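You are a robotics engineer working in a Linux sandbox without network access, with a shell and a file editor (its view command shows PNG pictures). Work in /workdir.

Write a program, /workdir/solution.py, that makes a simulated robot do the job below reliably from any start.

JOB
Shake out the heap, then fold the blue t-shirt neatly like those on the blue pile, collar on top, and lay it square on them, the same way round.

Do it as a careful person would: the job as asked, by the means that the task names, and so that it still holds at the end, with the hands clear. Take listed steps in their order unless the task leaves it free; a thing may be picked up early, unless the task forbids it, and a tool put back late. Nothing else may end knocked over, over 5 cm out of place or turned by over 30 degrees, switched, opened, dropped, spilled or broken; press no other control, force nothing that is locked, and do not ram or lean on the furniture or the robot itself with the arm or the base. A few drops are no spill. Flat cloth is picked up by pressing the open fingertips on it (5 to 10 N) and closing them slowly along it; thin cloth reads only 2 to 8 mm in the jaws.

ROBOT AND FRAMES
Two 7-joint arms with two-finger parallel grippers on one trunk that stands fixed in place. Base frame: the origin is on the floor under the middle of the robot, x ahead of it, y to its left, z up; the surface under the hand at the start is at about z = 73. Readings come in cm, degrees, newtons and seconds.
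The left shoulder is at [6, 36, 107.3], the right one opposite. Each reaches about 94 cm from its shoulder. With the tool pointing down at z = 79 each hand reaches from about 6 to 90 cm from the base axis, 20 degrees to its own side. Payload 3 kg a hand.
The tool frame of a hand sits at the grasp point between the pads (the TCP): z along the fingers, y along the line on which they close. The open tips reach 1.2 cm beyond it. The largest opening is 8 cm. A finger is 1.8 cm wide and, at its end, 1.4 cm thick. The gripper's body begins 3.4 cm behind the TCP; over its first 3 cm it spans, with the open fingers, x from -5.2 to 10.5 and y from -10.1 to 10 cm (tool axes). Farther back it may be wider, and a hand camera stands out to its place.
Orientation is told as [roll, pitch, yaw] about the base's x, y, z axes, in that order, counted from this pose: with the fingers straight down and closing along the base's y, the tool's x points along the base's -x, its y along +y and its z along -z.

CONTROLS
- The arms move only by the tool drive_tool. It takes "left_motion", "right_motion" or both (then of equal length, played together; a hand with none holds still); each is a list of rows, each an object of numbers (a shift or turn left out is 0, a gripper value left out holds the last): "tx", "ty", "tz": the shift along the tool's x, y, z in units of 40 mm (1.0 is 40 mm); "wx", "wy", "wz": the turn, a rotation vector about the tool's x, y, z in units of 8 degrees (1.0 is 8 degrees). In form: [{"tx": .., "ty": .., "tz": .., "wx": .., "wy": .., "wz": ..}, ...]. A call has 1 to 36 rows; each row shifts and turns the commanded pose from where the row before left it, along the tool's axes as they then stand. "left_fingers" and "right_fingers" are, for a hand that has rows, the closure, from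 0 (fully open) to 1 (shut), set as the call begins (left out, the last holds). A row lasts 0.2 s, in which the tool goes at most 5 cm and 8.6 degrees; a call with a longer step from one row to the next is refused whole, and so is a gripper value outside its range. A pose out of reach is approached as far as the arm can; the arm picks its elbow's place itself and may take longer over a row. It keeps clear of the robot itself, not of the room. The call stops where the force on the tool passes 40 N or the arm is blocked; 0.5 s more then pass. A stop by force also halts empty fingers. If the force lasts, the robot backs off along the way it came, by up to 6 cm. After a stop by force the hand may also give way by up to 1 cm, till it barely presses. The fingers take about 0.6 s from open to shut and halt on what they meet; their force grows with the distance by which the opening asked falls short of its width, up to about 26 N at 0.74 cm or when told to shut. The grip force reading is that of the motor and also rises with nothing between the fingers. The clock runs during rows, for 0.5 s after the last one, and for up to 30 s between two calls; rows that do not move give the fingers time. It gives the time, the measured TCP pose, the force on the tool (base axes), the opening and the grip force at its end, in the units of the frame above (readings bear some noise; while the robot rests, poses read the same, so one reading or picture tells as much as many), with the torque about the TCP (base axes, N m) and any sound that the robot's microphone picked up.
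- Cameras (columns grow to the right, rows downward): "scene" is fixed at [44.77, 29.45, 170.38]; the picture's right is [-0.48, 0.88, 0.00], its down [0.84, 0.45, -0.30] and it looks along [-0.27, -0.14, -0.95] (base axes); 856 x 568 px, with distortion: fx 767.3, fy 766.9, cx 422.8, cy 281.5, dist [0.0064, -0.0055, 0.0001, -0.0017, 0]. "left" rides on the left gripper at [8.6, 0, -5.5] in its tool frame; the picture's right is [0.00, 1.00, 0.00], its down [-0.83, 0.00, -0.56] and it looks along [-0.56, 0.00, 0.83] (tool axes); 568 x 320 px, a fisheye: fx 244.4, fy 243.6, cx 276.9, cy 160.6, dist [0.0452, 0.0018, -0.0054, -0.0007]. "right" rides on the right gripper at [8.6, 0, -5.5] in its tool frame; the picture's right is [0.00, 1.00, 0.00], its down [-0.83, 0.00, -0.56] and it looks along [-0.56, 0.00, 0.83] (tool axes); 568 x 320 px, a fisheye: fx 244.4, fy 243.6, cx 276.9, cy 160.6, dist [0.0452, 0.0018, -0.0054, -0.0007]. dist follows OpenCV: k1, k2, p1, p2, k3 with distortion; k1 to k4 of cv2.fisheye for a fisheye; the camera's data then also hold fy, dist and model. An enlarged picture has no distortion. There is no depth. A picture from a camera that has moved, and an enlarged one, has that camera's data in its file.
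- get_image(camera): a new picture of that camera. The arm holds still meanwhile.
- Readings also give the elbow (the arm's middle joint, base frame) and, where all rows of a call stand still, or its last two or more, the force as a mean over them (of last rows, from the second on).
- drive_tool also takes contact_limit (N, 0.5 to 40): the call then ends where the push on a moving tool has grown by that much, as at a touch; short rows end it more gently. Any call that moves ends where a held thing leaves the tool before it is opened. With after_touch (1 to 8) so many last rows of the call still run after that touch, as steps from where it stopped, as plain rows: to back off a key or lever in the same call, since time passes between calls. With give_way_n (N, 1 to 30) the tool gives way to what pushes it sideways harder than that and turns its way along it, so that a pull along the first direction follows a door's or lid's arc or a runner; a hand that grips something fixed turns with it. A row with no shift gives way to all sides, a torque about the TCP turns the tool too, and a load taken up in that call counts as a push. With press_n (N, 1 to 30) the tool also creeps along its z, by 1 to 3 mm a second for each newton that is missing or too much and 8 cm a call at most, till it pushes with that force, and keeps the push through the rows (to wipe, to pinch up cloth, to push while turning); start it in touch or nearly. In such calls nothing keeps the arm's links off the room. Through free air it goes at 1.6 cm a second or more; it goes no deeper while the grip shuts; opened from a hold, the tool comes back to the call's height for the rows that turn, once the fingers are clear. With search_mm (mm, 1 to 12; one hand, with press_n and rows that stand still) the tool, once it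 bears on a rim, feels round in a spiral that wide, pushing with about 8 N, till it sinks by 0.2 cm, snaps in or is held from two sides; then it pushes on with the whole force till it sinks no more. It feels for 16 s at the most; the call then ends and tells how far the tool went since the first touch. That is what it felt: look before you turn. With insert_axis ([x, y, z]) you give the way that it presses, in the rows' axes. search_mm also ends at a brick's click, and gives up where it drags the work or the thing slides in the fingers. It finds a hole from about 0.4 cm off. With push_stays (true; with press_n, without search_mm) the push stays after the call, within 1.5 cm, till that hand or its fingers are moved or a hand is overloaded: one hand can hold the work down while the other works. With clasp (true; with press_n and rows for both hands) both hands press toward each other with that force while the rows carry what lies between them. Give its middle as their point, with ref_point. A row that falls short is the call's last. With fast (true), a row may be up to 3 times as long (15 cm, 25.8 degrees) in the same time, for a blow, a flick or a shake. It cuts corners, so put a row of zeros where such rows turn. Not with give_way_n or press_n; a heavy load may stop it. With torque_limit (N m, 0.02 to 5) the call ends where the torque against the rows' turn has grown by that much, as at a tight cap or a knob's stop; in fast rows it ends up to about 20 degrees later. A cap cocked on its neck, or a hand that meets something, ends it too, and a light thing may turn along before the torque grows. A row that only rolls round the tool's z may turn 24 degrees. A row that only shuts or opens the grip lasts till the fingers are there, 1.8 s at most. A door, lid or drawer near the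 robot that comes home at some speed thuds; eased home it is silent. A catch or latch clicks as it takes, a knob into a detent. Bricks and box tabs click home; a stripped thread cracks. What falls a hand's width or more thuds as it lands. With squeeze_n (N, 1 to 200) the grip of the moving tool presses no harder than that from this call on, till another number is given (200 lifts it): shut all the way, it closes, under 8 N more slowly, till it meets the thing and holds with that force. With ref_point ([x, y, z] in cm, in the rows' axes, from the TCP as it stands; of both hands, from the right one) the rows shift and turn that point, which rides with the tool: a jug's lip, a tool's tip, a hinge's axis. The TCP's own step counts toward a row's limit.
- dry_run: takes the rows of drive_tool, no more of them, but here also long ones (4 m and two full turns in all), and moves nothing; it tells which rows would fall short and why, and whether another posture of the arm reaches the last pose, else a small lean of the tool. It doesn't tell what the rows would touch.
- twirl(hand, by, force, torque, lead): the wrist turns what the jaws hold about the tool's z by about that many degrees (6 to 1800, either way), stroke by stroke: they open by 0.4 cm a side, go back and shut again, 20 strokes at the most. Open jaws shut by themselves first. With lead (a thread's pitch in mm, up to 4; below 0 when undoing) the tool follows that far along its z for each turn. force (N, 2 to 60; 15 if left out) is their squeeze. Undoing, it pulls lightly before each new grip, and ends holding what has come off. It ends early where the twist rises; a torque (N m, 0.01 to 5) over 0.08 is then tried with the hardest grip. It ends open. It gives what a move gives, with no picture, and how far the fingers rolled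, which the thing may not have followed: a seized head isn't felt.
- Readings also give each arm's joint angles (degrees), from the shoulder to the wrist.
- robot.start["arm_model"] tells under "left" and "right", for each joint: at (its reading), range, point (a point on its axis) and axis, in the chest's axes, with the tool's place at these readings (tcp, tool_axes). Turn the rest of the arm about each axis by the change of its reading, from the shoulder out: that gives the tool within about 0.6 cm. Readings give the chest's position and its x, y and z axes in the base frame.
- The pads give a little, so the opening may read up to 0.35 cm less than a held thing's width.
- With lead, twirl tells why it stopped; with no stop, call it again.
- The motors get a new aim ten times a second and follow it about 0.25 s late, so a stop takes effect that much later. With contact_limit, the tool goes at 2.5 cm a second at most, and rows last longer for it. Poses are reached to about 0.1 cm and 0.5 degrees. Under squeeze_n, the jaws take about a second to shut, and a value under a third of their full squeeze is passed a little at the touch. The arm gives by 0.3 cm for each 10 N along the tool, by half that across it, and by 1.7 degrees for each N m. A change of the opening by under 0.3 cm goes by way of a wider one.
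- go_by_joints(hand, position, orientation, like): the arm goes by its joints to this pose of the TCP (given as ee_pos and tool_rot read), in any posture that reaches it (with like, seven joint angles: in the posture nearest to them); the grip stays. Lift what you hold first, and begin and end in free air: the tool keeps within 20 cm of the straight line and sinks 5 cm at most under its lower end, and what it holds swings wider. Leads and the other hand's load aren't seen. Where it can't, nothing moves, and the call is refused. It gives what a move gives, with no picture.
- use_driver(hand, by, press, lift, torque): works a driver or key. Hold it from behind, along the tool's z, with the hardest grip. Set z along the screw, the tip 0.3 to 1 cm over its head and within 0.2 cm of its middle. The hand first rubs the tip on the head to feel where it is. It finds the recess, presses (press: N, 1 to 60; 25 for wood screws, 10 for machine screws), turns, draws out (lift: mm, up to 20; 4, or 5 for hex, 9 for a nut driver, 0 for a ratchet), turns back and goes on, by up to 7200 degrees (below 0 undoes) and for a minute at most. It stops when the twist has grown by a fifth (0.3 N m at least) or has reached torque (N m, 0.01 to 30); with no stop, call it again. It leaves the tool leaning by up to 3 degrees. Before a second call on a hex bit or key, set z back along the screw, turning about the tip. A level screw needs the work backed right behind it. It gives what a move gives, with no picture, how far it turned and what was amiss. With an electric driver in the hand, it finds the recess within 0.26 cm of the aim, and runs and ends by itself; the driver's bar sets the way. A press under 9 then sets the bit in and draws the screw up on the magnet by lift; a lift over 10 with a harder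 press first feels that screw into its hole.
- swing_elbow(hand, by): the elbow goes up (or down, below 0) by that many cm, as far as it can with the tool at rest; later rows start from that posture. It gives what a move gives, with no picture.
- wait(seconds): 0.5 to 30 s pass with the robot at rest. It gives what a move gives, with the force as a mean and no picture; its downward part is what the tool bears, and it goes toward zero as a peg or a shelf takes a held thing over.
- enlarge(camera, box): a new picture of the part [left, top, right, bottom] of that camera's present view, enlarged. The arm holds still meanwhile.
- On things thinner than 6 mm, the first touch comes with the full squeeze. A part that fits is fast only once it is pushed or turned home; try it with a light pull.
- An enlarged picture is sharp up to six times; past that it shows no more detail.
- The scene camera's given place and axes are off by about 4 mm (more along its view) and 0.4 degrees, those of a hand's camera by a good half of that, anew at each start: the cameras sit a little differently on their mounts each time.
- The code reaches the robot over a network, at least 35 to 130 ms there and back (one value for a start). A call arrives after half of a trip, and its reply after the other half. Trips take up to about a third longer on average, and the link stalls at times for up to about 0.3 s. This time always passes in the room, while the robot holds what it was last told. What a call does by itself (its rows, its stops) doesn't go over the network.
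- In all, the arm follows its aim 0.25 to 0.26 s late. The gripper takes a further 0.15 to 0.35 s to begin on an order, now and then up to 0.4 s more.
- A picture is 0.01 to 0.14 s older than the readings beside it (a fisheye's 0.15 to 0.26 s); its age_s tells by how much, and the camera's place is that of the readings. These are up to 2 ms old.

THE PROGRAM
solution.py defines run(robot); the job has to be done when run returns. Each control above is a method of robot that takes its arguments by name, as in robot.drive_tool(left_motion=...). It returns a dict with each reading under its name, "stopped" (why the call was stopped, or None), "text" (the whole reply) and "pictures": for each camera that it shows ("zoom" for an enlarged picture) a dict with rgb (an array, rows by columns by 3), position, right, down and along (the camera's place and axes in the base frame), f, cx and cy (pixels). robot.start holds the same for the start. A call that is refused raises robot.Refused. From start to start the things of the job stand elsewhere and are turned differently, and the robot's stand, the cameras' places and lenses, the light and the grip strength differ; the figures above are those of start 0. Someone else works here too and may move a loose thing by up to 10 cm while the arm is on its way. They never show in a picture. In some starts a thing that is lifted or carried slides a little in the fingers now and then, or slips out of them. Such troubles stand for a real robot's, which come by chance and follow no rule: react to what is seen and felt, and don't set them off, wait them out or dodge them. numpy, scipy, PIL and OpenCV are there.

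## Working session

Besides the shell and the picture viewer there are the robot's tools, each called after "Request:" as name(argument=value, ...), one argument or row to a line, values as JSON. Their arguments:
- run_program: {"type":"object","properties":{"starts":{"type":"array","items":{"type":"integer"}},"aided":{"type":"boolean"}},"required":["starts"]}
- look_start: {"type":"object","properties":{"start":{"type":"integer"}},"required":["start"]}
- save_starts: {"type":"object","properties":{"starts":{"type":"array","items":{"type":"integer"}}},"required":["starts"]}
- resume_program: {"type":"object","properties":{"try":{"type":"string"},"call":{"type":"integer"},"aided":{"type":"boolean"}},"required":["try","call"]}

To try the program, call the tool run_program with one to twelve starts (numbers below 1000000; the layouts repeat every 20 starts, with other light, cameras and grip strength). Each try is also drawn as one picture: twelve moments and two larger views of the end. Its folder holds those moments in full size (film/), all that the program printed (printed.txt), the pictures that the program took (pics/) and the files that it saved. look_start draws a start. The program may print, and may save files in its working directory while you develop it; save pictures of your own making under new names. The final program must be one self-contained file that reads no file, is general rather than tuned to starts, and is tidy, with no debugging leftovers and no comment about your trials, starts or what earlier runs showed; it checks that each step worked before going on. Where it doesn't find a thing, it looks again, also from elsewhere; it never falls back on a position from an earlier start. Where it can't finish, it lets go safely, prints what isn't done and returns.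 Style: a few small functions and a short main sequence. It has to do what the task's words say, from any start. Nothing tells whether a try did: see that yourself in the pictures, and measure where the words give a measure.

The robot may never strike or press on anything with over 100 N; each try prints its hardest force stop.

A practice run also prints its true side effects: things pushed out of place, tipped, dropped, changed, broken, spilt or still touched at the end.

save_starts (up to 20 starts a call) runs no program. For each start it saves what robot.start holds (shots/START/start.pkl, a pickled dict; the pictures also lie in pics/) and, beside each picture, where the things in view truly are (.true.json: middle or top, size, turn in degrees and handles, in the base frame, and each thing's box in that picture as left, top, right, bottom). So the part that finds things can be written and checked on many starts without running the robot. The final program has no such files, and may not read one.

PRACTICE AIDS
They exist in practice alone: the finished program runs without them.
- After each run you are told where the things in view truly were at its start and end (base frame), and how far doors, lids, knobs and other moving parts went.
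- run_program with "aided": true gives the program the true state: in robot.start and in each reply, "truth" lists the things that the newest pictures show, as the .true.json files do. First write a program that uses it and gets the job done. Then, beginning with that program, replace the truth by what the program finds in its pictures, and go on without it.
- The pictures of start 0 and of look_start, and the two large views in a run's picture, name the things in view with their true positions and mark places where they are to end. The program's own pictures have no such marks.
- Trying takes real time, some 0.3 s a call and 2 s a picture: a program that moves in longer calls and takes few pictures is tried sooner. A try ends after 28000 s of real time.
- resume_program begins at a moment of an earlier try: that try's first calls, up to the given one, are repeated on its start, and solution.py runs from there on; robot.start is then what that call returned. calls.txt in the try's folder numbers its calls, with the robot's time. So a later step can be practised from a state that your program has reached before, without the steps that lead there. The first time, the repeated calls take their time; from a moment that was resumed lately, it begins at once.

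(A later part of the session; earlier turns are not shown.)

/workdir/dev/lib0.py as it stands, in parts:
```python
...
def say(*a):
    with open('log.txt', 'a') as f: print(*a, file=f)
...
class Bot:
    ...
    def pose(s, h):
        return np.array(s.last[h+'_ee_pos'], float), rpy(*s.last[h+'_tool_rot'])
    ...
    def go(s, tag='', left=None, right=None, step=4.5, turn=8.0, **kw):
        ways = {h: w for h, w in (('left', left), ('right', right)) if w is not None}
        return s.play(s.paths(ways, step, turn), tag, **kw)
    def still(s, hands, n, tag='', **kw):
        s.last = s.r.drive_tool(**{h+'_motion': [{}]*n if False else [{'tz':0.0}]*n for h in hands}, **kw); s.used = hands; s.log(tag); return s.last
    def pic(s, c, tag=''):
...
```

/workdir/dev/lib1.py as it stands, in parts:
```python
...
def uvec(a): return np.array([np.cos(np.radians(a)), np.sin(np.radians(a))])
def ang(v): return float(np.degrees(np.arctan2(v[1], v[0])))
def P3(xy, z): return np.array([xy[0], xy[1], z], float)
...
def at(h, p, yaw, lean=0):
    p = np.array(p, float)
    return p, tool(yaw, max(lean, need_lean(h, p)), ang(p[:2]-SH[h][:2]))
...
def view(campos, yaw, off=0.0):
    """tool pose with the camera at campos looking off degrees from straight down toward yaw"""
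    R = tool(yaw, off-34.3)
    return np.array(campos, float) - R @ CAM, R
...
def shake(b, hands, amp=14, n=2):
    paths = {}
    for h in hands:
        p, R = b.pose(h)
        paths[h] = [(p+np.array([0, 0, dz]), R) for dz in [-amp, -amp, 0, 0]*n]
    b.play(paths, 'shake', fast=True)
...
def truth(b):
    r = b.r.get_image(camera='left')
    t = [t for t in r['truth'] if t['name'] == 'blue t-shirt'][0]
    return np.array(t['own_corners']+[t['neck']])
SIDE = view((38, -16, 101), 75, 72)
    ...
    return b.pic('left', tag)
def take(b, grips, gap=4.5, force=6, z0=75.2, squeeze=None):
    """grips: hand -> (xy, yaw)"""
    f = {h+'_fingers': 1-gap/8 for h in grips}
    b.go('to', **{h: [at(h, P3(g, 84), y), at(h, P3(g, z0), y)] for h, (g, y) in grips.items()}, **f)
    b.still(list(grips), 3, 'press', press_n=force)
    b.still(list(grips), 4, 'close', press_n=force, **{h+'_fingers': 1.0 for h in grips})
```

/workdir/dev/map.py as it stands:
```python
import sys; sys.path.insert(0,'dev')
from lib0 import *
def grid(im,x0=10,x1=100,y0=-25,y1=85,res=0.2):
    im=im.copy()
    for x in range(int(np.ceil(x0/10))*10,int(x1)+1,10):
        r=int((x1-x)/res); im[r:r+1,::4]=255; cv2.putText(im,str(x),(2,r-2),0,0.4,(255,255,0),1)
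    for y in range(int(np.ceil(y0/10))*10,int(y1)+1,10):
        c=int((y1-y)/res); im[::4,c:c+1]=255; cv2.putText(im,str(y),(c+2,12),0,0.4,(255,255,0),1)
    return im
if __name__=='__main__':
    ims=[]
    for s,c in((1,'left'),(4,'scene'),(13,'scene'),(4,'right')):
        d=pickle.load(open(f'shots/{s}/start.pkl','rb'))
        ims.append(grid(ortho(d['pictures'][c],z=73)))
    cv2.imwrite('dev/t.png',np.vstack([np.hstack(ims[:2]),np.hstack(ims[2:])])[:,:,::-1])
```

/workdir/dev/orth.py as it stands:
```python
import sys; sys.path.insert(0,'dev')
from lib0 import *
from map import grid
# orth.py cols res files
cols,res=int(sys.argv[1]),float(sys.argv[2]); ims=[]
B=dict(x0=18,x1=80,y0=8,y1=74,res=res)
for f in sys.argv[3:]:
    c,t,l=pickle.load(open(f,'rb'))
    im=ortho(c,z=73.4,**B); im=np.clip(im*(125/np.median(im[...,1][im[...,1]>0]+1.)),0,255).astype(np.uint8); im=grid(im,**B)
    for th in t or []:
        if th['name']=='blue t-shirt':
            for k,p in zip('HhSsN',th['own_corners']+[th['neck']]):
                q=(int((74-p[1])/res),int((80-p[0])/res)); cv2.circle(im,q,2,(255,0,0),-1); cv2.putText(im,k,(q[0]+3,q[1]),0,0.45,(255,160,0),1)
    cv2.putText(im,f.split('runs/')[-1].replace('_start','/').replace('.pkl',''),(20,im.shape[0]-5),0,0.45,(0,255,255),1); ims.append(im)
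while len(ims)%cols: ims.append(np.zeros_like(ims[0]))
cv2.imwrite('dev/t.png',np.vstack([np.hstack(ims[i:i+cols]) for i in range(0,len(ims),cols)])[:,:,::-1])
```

View /workdir/dev/t.png

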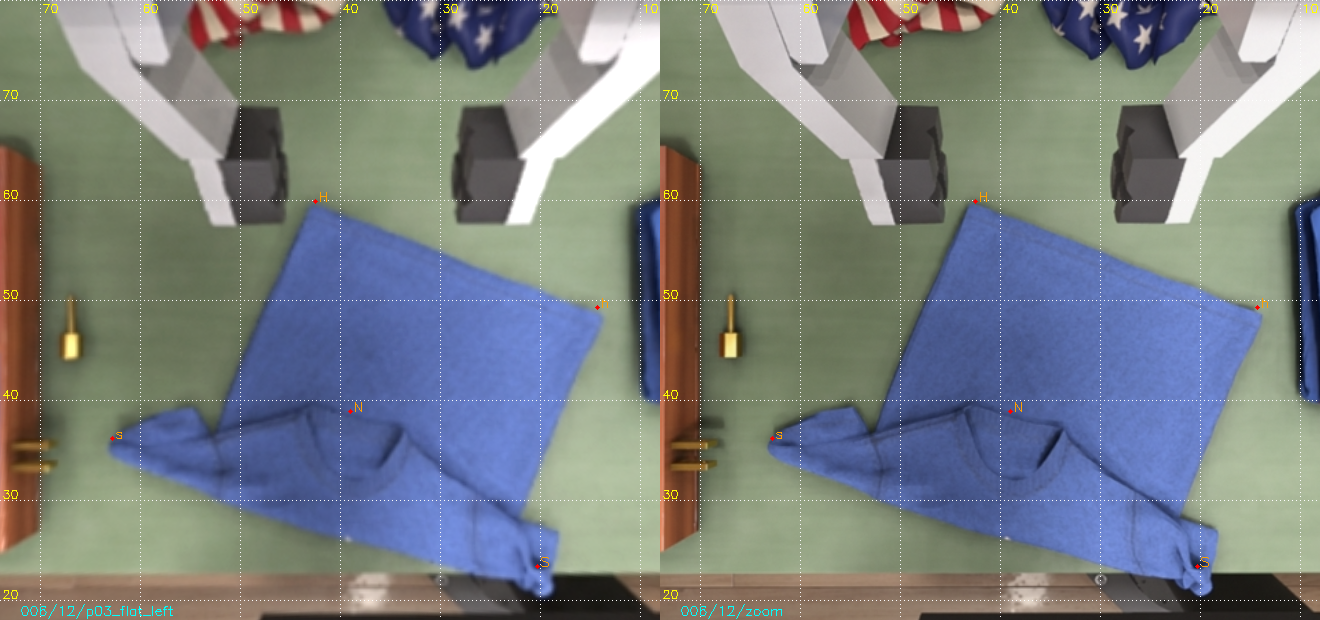

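```bash
cd /workdir; cat >> dev/lib1.py <<'E'
def frame(c, ax):
    a = uvec(ax); u = uvec(ax+90); c = np.array(c, float)
    def both(s, z, w, sh=0):
        m = c+a*s-u*sh
        return at('left', P3(m+u*w, z), ax-90), at('right', P3(m-u*w, z), ax+90)
    return both
def two(b, tag, ws, **kw): b.go(tag, left=[x[0] for x in ws], right=[x[1] for x in ws], **kw)
def unit(v): return v/np.linalg.norm(v)
def overview(b, tag, both=True):
    b.go('view', left=[view((50, 38, 124), 0, 0)], left_fingers=0.0, **({'right': [SIDE]} if both else {}))
    return b.pic('left', tag)
E
cat > dev/e6.py <<'E'
def run(robot):
    b = Bot(robot)
    H, h, S, s, N = truth(b)[:, :2]
    u = unit(H-h); a = np.array([u[1], -u[0]]); ax = ang(a)
    take(b, {'right': (h+u*1.6-a*1.2, ax+90), 'left': (H-u*1.6-a*1.2, ax-90)})
    w = np.linalg.norm(b.pose('left')[0]-b.pose('right')[0])/2; say('w', w)
    F = frame((27, 44), -18)
    two(b, 'lift', [F(25, 95, w), F(14, 121, w)])
    shake(b, ['left', 'right'], 8, 1)
    b.pic('left', 'two')
    two(b, 'lay', [F(0, 118, w), F(0, 114, w), F(8, 109, w), F(38, 80, w), F(42, 75.3, w)], step=3.5)
    b.still(['left', 'right'], 2, 'open', left_fingers=0.55, right_fingers=0.55)
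    two(b, 'up', [F(42, 86, w)])
    overview(b, 'flat')
    H, h, S, s, N = truth(b)[:, :2]
    u = unit(H-h); a = np.array([u[1], -u[0]]); ax = ang(a)
    take(b, {'right': (N-u*11+a*3, ax+90), 'left': (N+u*11+a*3, ax-90)})
    w = np.linalg.norm(b.pose('left')[0]-b.pose('right')[0])/2; say('w', w)
    two(b, 'lift', [F(10, 95, w), F(25, 121, w)])
    shake(b, ['left', 'right'], 8, 1)
    b.pic('left', 'two')
    two(b, 'lay', [F(44, 116, w, 3), F(44, 112, w, 3), F(36, 107, w, 3), F(6, 80, w), F(2, 75.3, w)], step=3.5)
    b.still(['left', 'right'], 2, 'open', left_fingers=0.55, right_fingers=0.55)
    two(b, 'up', [F(2, 86, w)])
    overview(b, 'flat')
E
cat dev/lib0.py dev/lib1.py dev/e6.py > solution.py; tail -2 runs/006_start12/calls.txt
```

```text
43 93.5 s get_image
44 93.6 s enlarge
```

Request:
resume_program(
  try="006_start12",
  call=44,
  aided=true,
)

```text
start 12: the program ran to its end; ended at 148 s after 24 calls; force stops 0; side effects: none; picture: runs/007_start12/film.png
truly, at the start (base frame, cm): blue t-shirt middle [35.4, 28.7, 76.3], its own corners (two of the hem, then the upper outer ends) [[27.4, 27.8, 73.1], [34.5, 28.9, 73.1], [40.2, 18.8, 73.1], [29.8, 35.9, 73.1]], the middle of its top edge [43.9, 26.3, 73.5], 19% lying open; folded blue t-shirt middle [50.6, 1.2, 76.1], turned -88.0 degrees; folded blue t-shirt middle [51.6, 1.7, 74.0], turned -90.0 degrees; brass hasp pin middle [48.1, 67.0, 73.9], turned -90.0 degrees; blue star banner middle [82.9, 24.8, 75.1], its own corners [[81.7, 33.5, 73.1], [74.0, 24.7, 73.9], [91.1, 19.5, 73.1], [81.6, 32.8, 74.2]], 25% lying open
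truly, at the end (base frame, cm): blue t-shirt middle [44.0, 38.4, 73.5], its own corners (two of the hem, then the upper outer ends) [[69.6, 46.5, 73.4], [61.1, 17.6, 74.3], [32.6, 25.2, 74.1], [39.2, 54.1, 73.1]], the middle of its top edge [25.2, 44.4, 73.2], 90% lying open; folded blue t-shirt middle [50.6, 1.2, 76.1], turned -88.0 degrees; folded blue t-shirt middle [51.6, 1.7, 74.0], turned -90.0 degrees
truly, parts that move: cedar case lid turns from 0 (shut) to 100 (open) degrees: 100 at the start, 100 to 100 on the way, 100 at the end
```

```bash
cd /workdir; d=$(ls -d runs/* | tail -1); cut -c1-300 $d/log.txt; python3 dev/orth.py 2 0.1 $d/p*flat*.pkl
```

```text
[to] 5r 97.8s |l [58.1,41.6,75.1] [0,0,-111] F[-0.4,0.4,-0.1] w4.57 |r [48.6,16.2,75.2] [0,0,70] F[-0.1,-0.2,0.1] w4.49
[press] 9r 99.0s |r [48.6,16.2,74.5] [0,0,70] F[0.5,0.0,2.1] w4.49 |l [58.1,41.5,74.5] [0,0,-111] F[-0.2,-0.3,2.0] w4.57
[close] 22r 101.2s |r [48.6,16.2,74.5] [0,0,69] F[-0.4,-0.2,4.9] w0.3 |l [58.1,41.5,74.5] [0,0,-111] F[-1.3,-0.2,6.9] w0.28
w 13.535237345536279
[lift] 46r 105.0s |l [44.7,52.3,121.0] [0,0,-108] F[0.3,-0.3,0.3] w0.28 |r [36.4,27.0,121.0] [0,-2,72] F[0.1,0.1,-1.8] w0.3
[shake] 60r 106.6s |l [44.3,52.6,120.6] [0,0,-108] F[0.7,-0.1,-0.6] w0.28 |r [36.5,27.1,120.9] [0,-2,72] F[-0.2,0.7,0.1] w0.3
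   truth 1 left [[44.7, 53.8, 120.2], [36.2, 26.0, 121.3], [36.3, 21.2, 90.8], [47.2, 52.8, 85.4]] [39.7, 39.4, 80.0] 0.14
[lay] 118r 112.8s |l [71.3,43.7,75.5] [0,0,-108] F[0.6,0.2,-0.1] w0.28 |r [62.8,18.2,75.4] [-2,-3,72] F[0.6,-0.1,0.8] w0.3
[open] 132r 114.2s |l [71.3,43.7,75.5] [0,0,-108] F[1.2,-0.2,-0.2] w3.55 |r [62.8,18.2,75.4] [-2,-3,72] F[0.6,0.4,-0.6] w3.6
[up] 142r 115.4s |l [71.0,43.9,85.8] [0,0,-108] F[-0.4,0.9,0.2] w3.55 |r [62.7,17.7,85.7] [-1,-2,72] F[0.4,-0.4,-1.7] w3.6
[view] 147r 119.7s |l [54.1,37.8,114.6] [0,34,0] F[1.4,-0.2,0.7] w7.97 |r [40.7,-5.6,102.4] [0,-37,75] F[0.7,0.1,-0.4] w3.6
   truth 2 left [[74.1, 44.9, 73.2], [64.0, 16.7, 75.6], [36.4, 20.8, 74.0], [46.2, 53.7, 73.1]] [29.9, 43.2, 73.2] 0.9
[to] 157r 124.2s |l [36.5,52.5,74.9] [0,0,-110] F[0.2,-0.5,-0.1] w4.48 |r [29.2,31.6,75.3] [0,0,70] F[0.7,0.9,0.1] w4.51
[press] 167r 125.4s |r [29.2,31.6,74.6] [0,0,70] F[-0.4,0.3,0.4] w4.51 |l [36.5,52.4,74.5] [0,0,-109] F[-0.1,-1.3,0.5] w4.48
[close] 184r 127.8s |r [29.2,31.7,74.6] [0,0,70] F[-0.4,-0.9,6.0] w0.25 |l [36.5,52.4,74.5] [0,0,-110] F[0.6,0.6,5.5] w0.24
w 10.99038102160248
[lift] 200r 131.1s |l [54.0,46.7,120.6] [0,0,-108] F[0.1,-0.2,0.4] w0.24 |r [47.4,26.3,120.3] [-3,-11,72] F[0.1,0.3,-0.3] w0.25
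[shake] 208r 132.6s |l [53.6,46.9,120.4] [0,0,-108] F[-0.5,-1.5,-0.6] w0.24 |r [47.8,26.2,120.4] [-3,-11,72] F[0.0,0.3,-0.4] w0.25
   truth 3 left [[60.6, 48.7, 82.3], [52.9, 23.7, 80.6], [42.9, 23.5, 108.6], [47.9, 46.3, 110.8]] [47.6, 37.5, 117.6] 0.17
[lay] 238r 140.5s |l [32.6,53.6,75.5] [0,0,-108] F[-0.1,-0.6,-0.7] w0.24 |r [26.1,32.3,76.6] [0,0,72] F[0.3,0.3,-0.1] w0.25 right hand out of reach, approached as far as the arm can: row 25 (row 25: the arm would meet the robot's body; short by 1.5 cm and 0.0 degrees)
[open] 244r 141.9s |l [32.7,53.6,75.6] [0,0,-108] F[1.0,-0.5,0.1] w3.61 |r [26.1,32.3,76.6] [0,0,72] F[0.3,-0.6,-0.1] w3.63
[up] 250r 144.1s |l [32.4,53.6,80.4] [0,0,-108] F[-0.5,-0.3,-0.4] w3.61 |r [25.7,32.8,82.9] [0,0,72] F[0.3,-0.9,-0.7] w3.63 left hand out of reach, approached as far as the arm can: row 2 (row 2: the arm would meet the robot's body; short by 2.4 cm and 0.0 degrees)
[view] 253r 148.1s |l [53.8,38.0,114.7] [0,34,0] F[-0.3,-0.1,0.3] w7.98 |r [40.6,-6.3,102.2] [0,-38,75] F[0.3,1.1,0.0] w3.63
   truth 4 left [[69.6, 46.5, 73.4], [61.1, 17.6, 74.3], [32.6, 25.2, 74.1], [39.2, 54.1, 73.1]] [25.2, 44.4, 73.2] 0.9
```

View /workdir/dev/t.png

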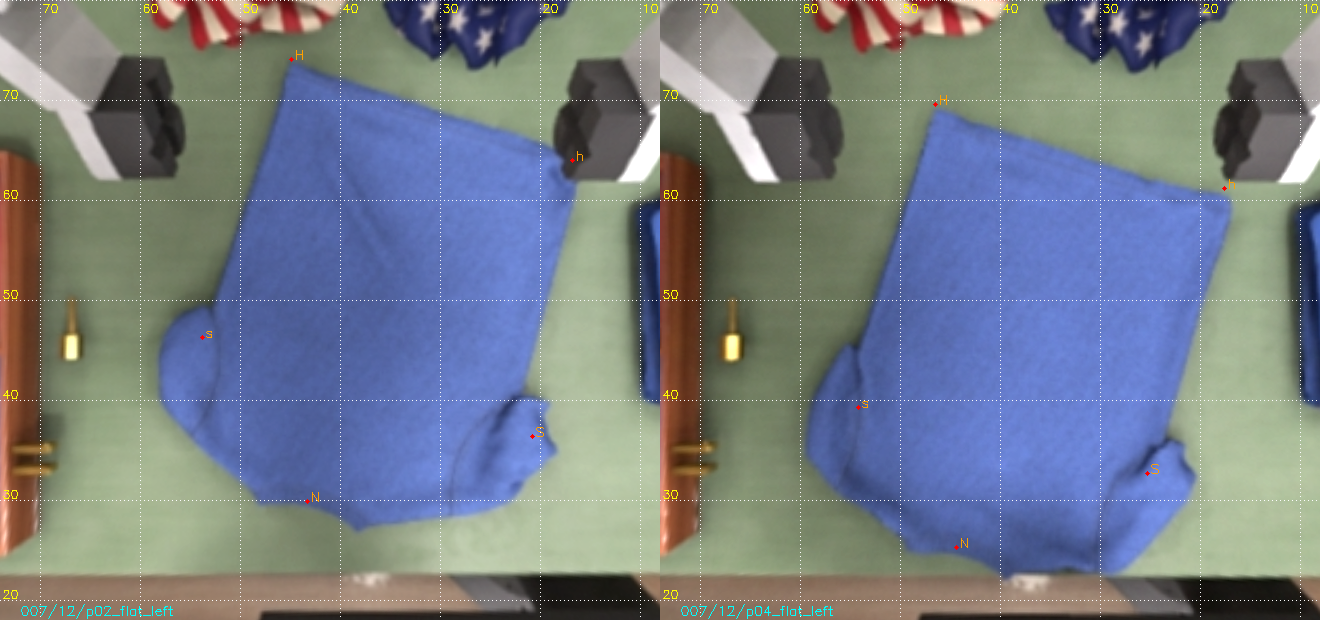

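```bash
cd /workdir; cat >> dev/lib1.py <<'E'
def fold1(b, h, g, e, yaw, gap=4.0, zend=75.3, hf=0.42):
    take(b, {h: (g, yaw)}, gap)
    g = b.pose(h)[0][:2]; D = np.linalg.norm(e-g)
    way = [at(h, P3(g+(e-g)*(1-np.cos(t))/2, 74.6+(zend-74.6)*t/np.pi+hf*D*np.sin(t)), yaw) for t in np.linspace(0, np.pi, 9)[1:]]
    b.go('fold', **{h: way}, step=3)
    b.still([h], 1, 'open', **{h+'_fingers': 0.7})
    b.go('up', **{h: [at(h, P3(e+unit(e-g)*2, zend+0.5), yaw), at(h, P3(e+unit(e-g)*2, 84), yaw)]})
E
cat > dev/e7.py <<'E'
def run(robot):
    b = Bot(robot)
    H, h, S, s, N = truth(b)[:, :2]
    M = (H+h)/2; a = unit(M-N); ax = ang(a); u = uvec(ax+90)
    def P(x, v): return M-a*v+u*x
    fold1(b, 'left', P(19.0, 30), P(0.5, 30), ax)
    overview(b, 'f1', False)
    fold1(b, 'left', P(14.0, 4), P(4.0, 4), ax)
    overview(b, 'f2', False)
    fold1(b, 'left', P(-19.5, 30), P(0.0, 30), ax)
    fold1(b, 'left', P(-14.0, 8), P(-4.0, 8), ax)
    overview(b, 'f4', False)
E
cat dev/lib0.py dev/lib1.py dev/e7.py > solution.py; sed -n 53,58p runs/007_start12/calls.txt
```

```text
53 114.2 s drive_tool
54 115.4 s drive_tool
55 119.7 s drive_tool
56 119.7 s get_image
57 119.8 s get_image
58 124.2 s drive_tool
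```

Request:
resume_program(
  try="007_start12",
  call=56,
  aided=true,
)

```text
start 12: the program ran to its end; ended at 174 s after 31 calls; force stops 1, the hardest at 40 N; side effects: none; picture: runs/008_start12/film.png
truly, at the start (base frame, cm): blue t-shirt middle [35.4, 28.7, 76.3], its own corners (two of the hem, then the upper outer ends) [[27.4, 27.8, 73.1], [34.5, 28.9, 73.1], [40.2, 18.8, 73.1], [29.8, 35.9, 73.1]], the middle of its top edge [43.9, 26.3, 73.5], 19% lying open; folded blue t-shirt middle [50.6, 1.2, 76.1], turned -88.0 degrees; folded blue t-shirt middle [51.6, 1.7, 74.0], turned -90.0 degrees; brass hasp pin middle [48.1, 67.0, 73.9], turned -90.0 degrees; blue star banner middle [82.9, 24.8, 75.1], its own corners [[81.7, 33.5, 73.1], [74.0, 24.7, 73.9], [91.1, 19.5, 73.1], [81.6, 32.8, 74.2]], 25% lying open
truly, at the end (base frame, cm): blue t-shirt middle [48.8, 38.7, 73.8], its own corners (two of the hem, then the upper outer ends) [[71.7, 46.1, 73.2], [65.9, 25.5, 73.6], [42.9, 40.7, 74.6], [42.9, 46.9, 75.2]], the middle of its top edge [30.6, 46.0, 73.2], 59% lying open; folded blue t-shirt middle [50.6, 1.2, 76.1], turned -88.0 degrees; folded blue t-shirt middle [51.6, 1.7, 74.0], turned -90.0 degrees
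truly, parts that move: cedar case lid turns from 0 (shut) to 100 (open) degrees: 100 at the start, 100 to 100 on the way, 100 at the end
```

```bash
cd /workdir; d=$(ls -d runs/* | tail -1); grep -e close -e fold -e reach -e stop $d/log.txt | cut -c1-300; python3 dev/orth.py 3 0.125 $d/p*_f*.pkl
```

```text
[close] 22r 125.8s |l [46.2,57.9,74.9] [0,0,-18] F[0.7,0.0,5.0] w0.22
[fold] 37r 129.2s |l [40.5,40.2,75.2] [0,0,-17] F[0.2,-1.3,2.6] w0.22
[close] 82r 140.9s |l [69.3,45.6,74.4] [0,0,-17] F[-1.5,-0.5,6.9] w0.0
[fold] 92r 143.1s |l [66.6,35.7,75.2] [0,0,-17] F[-0.9,-0.2,0.4] w0.0
[close] 131r 154.1s |l [34.6,21.4,74.8] [0,0,-18] F[-1.5,0.5,6.8] w0.33
[fold] 154r 157.9s |l [40.5,39.7,75.2] [0,0,-18] F[-0.7,-0.8,6.3] w0.33
[close] 185r 166.0s |l [57.3,19.5,74.2] [0,0,-17] F[-0.6,0.3,1.8] w0.15 stopped in row 1 (left hand): the force on the tool passed its limit at 40 N (the readings are from after the stop); the commanded pose is now the measured one
[fold] 187r 168.2s |l [60.3,29.4,75.3] [0,0,-18] F[-0.2,0.0,0.4] w0.78
```

View /workdir/dev/t.png

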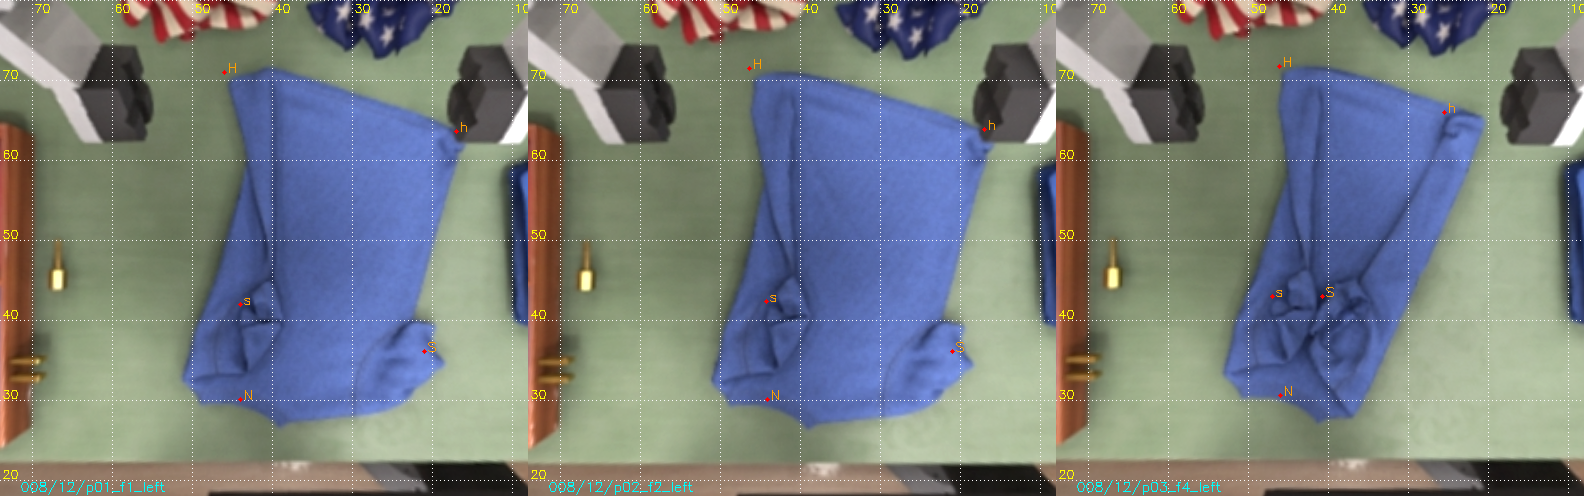

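```bash
cd /workdir; cat > dev/e8.py <<'E'
def run(robot):
    b = Bot(robot)
    g = (62, 58)
    for f in (0.0, 0.5, 1.0):
        b.go('to', left=[at('left', P3(g, 80), -20), at('left', P3(g, 75), -20)], left_fingers=f)
        b.still(['left'], 8, f'bare{f}', press_n=4)
    for f, sq in ((3, 200), (6, 200), (6, 7), (3, 200)):
        b.go('to', left=[at('left', P3(g, 77), -20), at('left', P3(g, 75), -20)], left_fingers=0.4, squeeze_n=200)
        b.still(['left'], 6, f'bare', press_n=f)
        b.still(['left'], 4, f'bareclose {f} {sq}', press_n=f, left_fingers=1.0, squeeze_n=sq)
    b.go('to', left=[at('left', P3(g, 84), -20)], squeeze_n=200)
    fold1(b, 'left', np.array([66, 45.3]), np.array([63.5, 36.5]), -18)
    overview(b, 'f5', False)
    H, h, S, s, N = truth(b)[:, :2]
    M = (H+h)/2; a = unit(M-N); ax = ang(a); u = uvec(ax+90)
    say(M, ax)
    take(b, {'right': (M-u*7-a*1.2, ax+90), 'left': (M+u*7-a*1.2, ax-90)})
    F = frame(M, ax)
    two(b, 'half', [F(-1.2-37.5*(1-np.cos(t))/2, 74.8+1.5*t/np.pi+16*np.sin(t), 7) for t in np.linspace(0, np.pi, 13)[1:]], step=4)
    b.still(['left', 'right'], 1, 'open', left_fingers=0.6, right_fingers=0.6)
    two(b, 'up', [F(-39, 80, 7), F(-34, 88, 9)])
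    overview(b, 'f6')
E
cat dev/lib0.py dev/lib1.py dev/e8.py > solution.py; tail -1 runs/008_start12/calls.txt
```

```text
87 174.4 s get_image
```

Request:
resume_program(
  try="008_start12",
  call=87,
  aided=true,
)

```text
start 12: the program ran to its end; ended at 240 s after 36 calls; force stops 3, the hardest at 40 N; side effects: none; picture: runs/009_start12/film.png
truly, at the start (base frame, cm): blue t-shirt middle [35.4, 28.7, 76.3], its own corners (two of the hem, then the upper outer ends) [[27.4, 27.8, 73.1], [34.5, 28.9, 73.1], [40.2, 18.8, 73.1], [29.8, 35.9, 73.1]], the middle of its top edge [43.9, 26.3, 73.5], 19% lying open; folded blue t-shirt middle [50.6, 1.2, 76.1], turned -88.0 degrees; folded blue t-shirt middle [51.6, 1.7, 74.0], turned -90.0 degrees; brass hasp pin middle [48.1, 67.0, 73.9], turned -90.0 degrees; blue star banner middle [82.9, 24.8, 75.1], its own corners [[81.7, 33.5, 73.1], [74.0, 24.7, 73.9], [91.1, 19.5, 73.1], [81.6, 32.8, 74.2]], 25% lying open
truly, at the end (base frame, cm): blue t-shirt middle [48.8, 38.9, 73.8], its own corners (two of the hem, then the upper outer ends) [[72.0, 46.5, 73.2], [65.8, 25.9, 73.7], [42.9, 40.8, 74.6], [42.9, 46.9, 75.2]], the middle of its top edge [30.6, 46.0, 73.2], 59% lying open; folded blue t-shirt middle [50.6, 1.2, 76.1], turned -88.0 degrees; folded blue t-shirt middle [51.6, 1.7, 74.0], turned -90.0 degrees
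truly, parts that move: cedar case lid turns from 0 (shut) to 100 (open) degrees: 100 at the start, 100 to 100 on the way, 100 at the end
```

```bash
cd /workdir; d=$(ls -d runs/* | tail -1); grep -v -e '\[to' -e view $d/log.txt | cut -c1-250; python3 dev/orth.py 2 0.125 $d/p*_f*.pkl
```

```text
[bare0.0] 4r 179.6s |l [61.4,58.2,74.2] [0,0,-20] F[-0.2,2.0,3.5] w7.97
[bare0.5] 8r 183.3s |l [62.1,57.8,74.2] [0,0,-20] F[-0.4,0.6,4.1] w4.0
[bare1.0] 11r 186.9s |l [62.2,57.8,74.2] [0,0,-20] F[-1.6,-2.2,3.9] w0.02
[bare] 14r 190.2s |l [61.9,58.1,74.2] [0,0,-20] F[-2.9,-1.3,7.2] w4.85
[bareclose 3 200] 15r 192.4s |l [61.9,58.0,74.2] [0,0,-20] F[0.0,0.4,3.1] w0.0
[bare] 18r 195.6s |l [62.0,58.0,74.2] [0,0,-20] F[-2.3,-0.9,7.5] w4.81
[bareclose 6 200] 21r 196.8s |l [62.0,58.0,74.2] [0,0,-20] F[-1.0,-0.6,1.3] w0.98 stopped in row 1 (left hand): the force on the tool passed its limit at 40 N (the readings are from after the stop); the commanded pose is now the measured one
[bare] 24r 199.5s |l [62.2,58.1,74.2] [0,0,-20] F[-1.5,1.8,7.3] w4.76
[bareclose 6 7] 26r 203.1s |l [62.2,58.1,74.2] [0,0,-20] F[-0.5,0.2,0.6] w0.77 stopped in row 1 (left hand): the force on the tool passed its limit at 40 N (the readings are from after the stop); the commanded pose is now the measured one
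[bare] 30r 205.8s |l [62.0,58.1,74.5] [0,0,-20] F[-1.0,-1.0,-0.3] w4.73
[bareclose 3 200] 32r 208.0s |l [62.1,58.1,74.2] [0,0,-20] F[-1.6,-1.8,3.9] w0.0
[press] 45r 212.1s |l [66.3,45.4,74.8] [0,0,-18] F[-0.1,0.4,2.1] w4.0
[close] 64r 214.5s |l [66.3,45.4,74.5] [0,0,-18] F[-2.7,-0.8,5.5] w0.02
[fold] 77r 216.7s |l [63.4,36.4,75.0] [0,0,-18] F[0.2,-0.4,0.6] w0.02
[open] 80r 217.8s |l [63.4,36.4,75.0] [0,0,-18] F[0.3,-0.4,0.3] w2.4
[up] 84r 219.0s |l [62.5,34.6,84.1] [0,0,-18] F[-0.2,0.1,-0.3] w2.4
   truth 1 left [[72.0, 46.5, 73.2], [65.8, 25.9, 73.7], [42.9, 40.8, 74.6], [42.9, 46.9, 75.2]] [30.6, 46.0, 73.2] 0.59
[68.9 36.2] -14.352597317891625
[press] 95r 226.6s |r [66.2,29.7,81.2] [-44,-53,98] F[1.3,-0.2,0.5] w4.48 |l [69.7,42.8,79.8] [0,0,-104] F[-0.9,0.1,-0.8] w4.47
[close] 98r 228.7s |r [66.2,29.7,81.2] [-44,-53,98] F[-0.5,0.5,0.4] w0.01 |l [69.6,42.8,78.9] [0,0,-104] F[0.5,-0.8,-0.4] w0.0
[half] 101r 230.9s |l [69.4,43.0,78.9] [0,0,-104] F[-0.1,-0.4,0.0] w0.0 |r [66.3,29.7,81.2] [-44,-53,99] F[-0.2,0.9,-1.3] w0.01 right hand out of reach, approached as far as the arm can: row 1 (row 1: joint 2 at its end (1 is at the shoulder); short 
[open] 104r 232.3s |l [69.4,43.0,78.9] [0,0,-104] F[0.5,-1.0,0.3] w3.19 |r [66.3,29.7,81.2] [-45,-53,99] F[0.6,-0.2,-0.7] w3.19
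[up] 109r 236.4s |l [38.1,53.4,88.0] [0,0,-104] F[0.8,0.5,-0.8] w3.19 |r [33.3,35.9,87.9] [0,0,76] F[-0.2,1.2,0.0] w3.19
   truth 2 left [[72.0, 46.5, 73.2], [65.8, 25.9, 73.7], [42.9, 40.8, 74.6], [42.9, 46.9, 75.2]] [30.6, 46.0, 73.2] 0.59
```

View /workdir/dev/t.png

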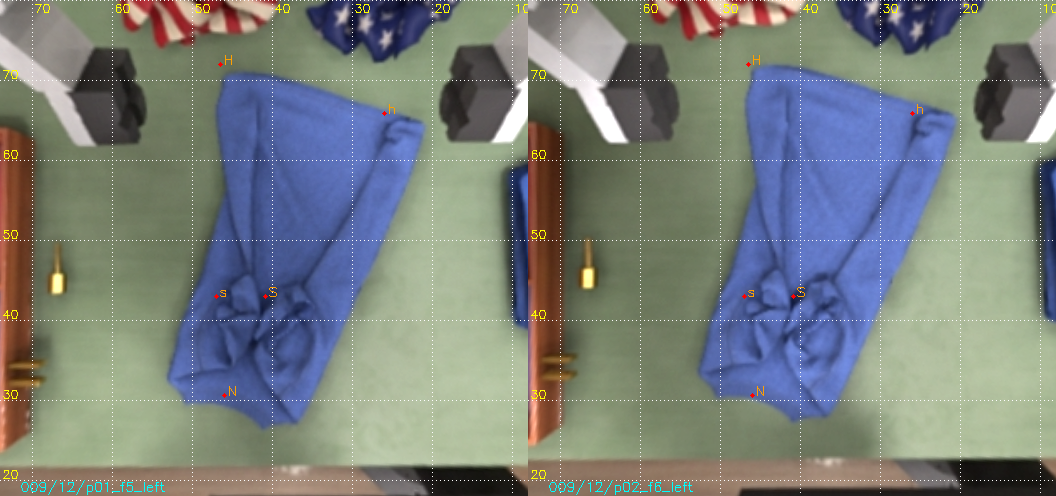

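```bash
cd /workdir; python3 - <<'E'
s=open('dev/lib1.py').read()
s=s.replace("def take(b, grips, gap=4.5, force=6,","def take(b, grips, gap=4.5, force=3.5,")
s=s.replace("    return b.pic('left', tag)\n","    b.r.wait(seconds=0.5)\n    return b.pic('left', tag)\n")
open('dev/lib1.py','w').write(s)
E
cat > dev/e9.py <<'E'
def run(robot):
    b = Bot(robot)
    fold1(b, 'left', np.array([65.5, 44.0]), np.array([63.0, 36.0]), -18, gap=6.5)
    overview(b, 'f5', False)
    take(b, {'left': (np.array([66.5, 30.5]), -108)}, 5)
    b.go('drag', left=[at('left', (66.5, 30.5, 75.5), -108), at('left', (66, 26, 75.5), -112), at('left', (64, 21.5, 75.3), -118)], step=2)
    b.still(['left'], 1, 'open', left_fingers=0.6)
    b.go('up', left=[at('left', (64, 21.5, 85), -118)])
    overview(b, 'f6', False)
E
cat dev/lib0.py dev/lib1.py dev/e9.py > solution.py; tail -1 runs/009_start12/calls.txt
```

```text
123 240.3 s get_image
```

Request:
resume_program(
  try="009_start12",
  call=123,
  aided=true,
)

```text
start 12: the program ran to its end; ended at 279 s after 18 calls; force stops 2, the hardest at 40 N; side effects: none; picture: runs/010_start12/film.png
truly, at the start (base frame, cm): blue t-shirt middle [35.4, 28.7, 76.3], its own corners (two of the hem, then the upper outer ends) [[27.4, 27.8, 73.1], [34.5, 28.9, 73.1], [40.2, 18.8, 73.1], [29.8, 35.9, 73.1]], the middle of its top edge [43.9, 26.3, 73.5], 19% lying open; folded blue t-shirt middle [50.6, 1.2, 76.1], turned -88.0 degrees; folded blue t-shirt middle [51.6, 1.7, 74.0], turned -90.0 degrees; brass hasp pin middle [48.1, 67.0, 73.9], turned -90.0 degrees; blue star banner middle [82.9, 24.8, 75.1], its own corners [[81.7, 33.5, 73.1], [74.0, 24.7, 73.9], [91.1, 19.5, 73.1], [81.6, 32.8, 74.2]],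 25% lying open
truly, at the end (base frame, cm): blue t-shirt middle [51.2, 34.0, 73.9], its own corners (two of the hem, then the upper outer ends) [[69.6, 25.7, 75.1], [64.6, 19.0, 74.8], [46.3, 38.0, 74.6], [48.2, 43.7, 75.2]], the middle of its top edge [35.9, 46.6, 73.2], 49% lying open; folded blue t-shirt middle [50.6, 1.2, 76.1], turned -88.0 degrees; folded blue t-shirt middle [51.6, 1.7, 74.0], turned -90.0 degrees
```

```bash
cd /workdir; d=$(ls -d runs/* | tail -1); grep -e close -e fold -e reach -e stop -e truth $d/log.txt | cut -c1-250; python3 dev/orth.py 2 0.125 $d/p*_f*.pkl
```

```text
[close] 46r 250.4s |l [65.2,44.6,74.7] [0,0,-18] F[-1.0,-0.5,2.6] w0.41
[fold] 59r 252.7s |l [63.0,35.8,75.2] [0,0,-18] F[0.3,-0.3,1.1] w0.41
   truth 1 left [[68.8, 37.5, 74.8], [66.7, 27.7, 73.8], [43.3, 40.6, 74.5], [43.9, 46.6, 75.1]] [31.5, 46.6, 73.2] 0.49
[close] 140r 269.8s |l [66.2,30.7,74.5] [0,0,-108] F[-1.4,0.0,4.4] w0.37
   truth 2 left [[69.6, 25.7, 75.1], [64.6, 19.0, 74.8], [46.3, 38.0, 74.6], [48.2, 43.7, 75.2]] [35.9, 46.6, 73.2] 0.49
```

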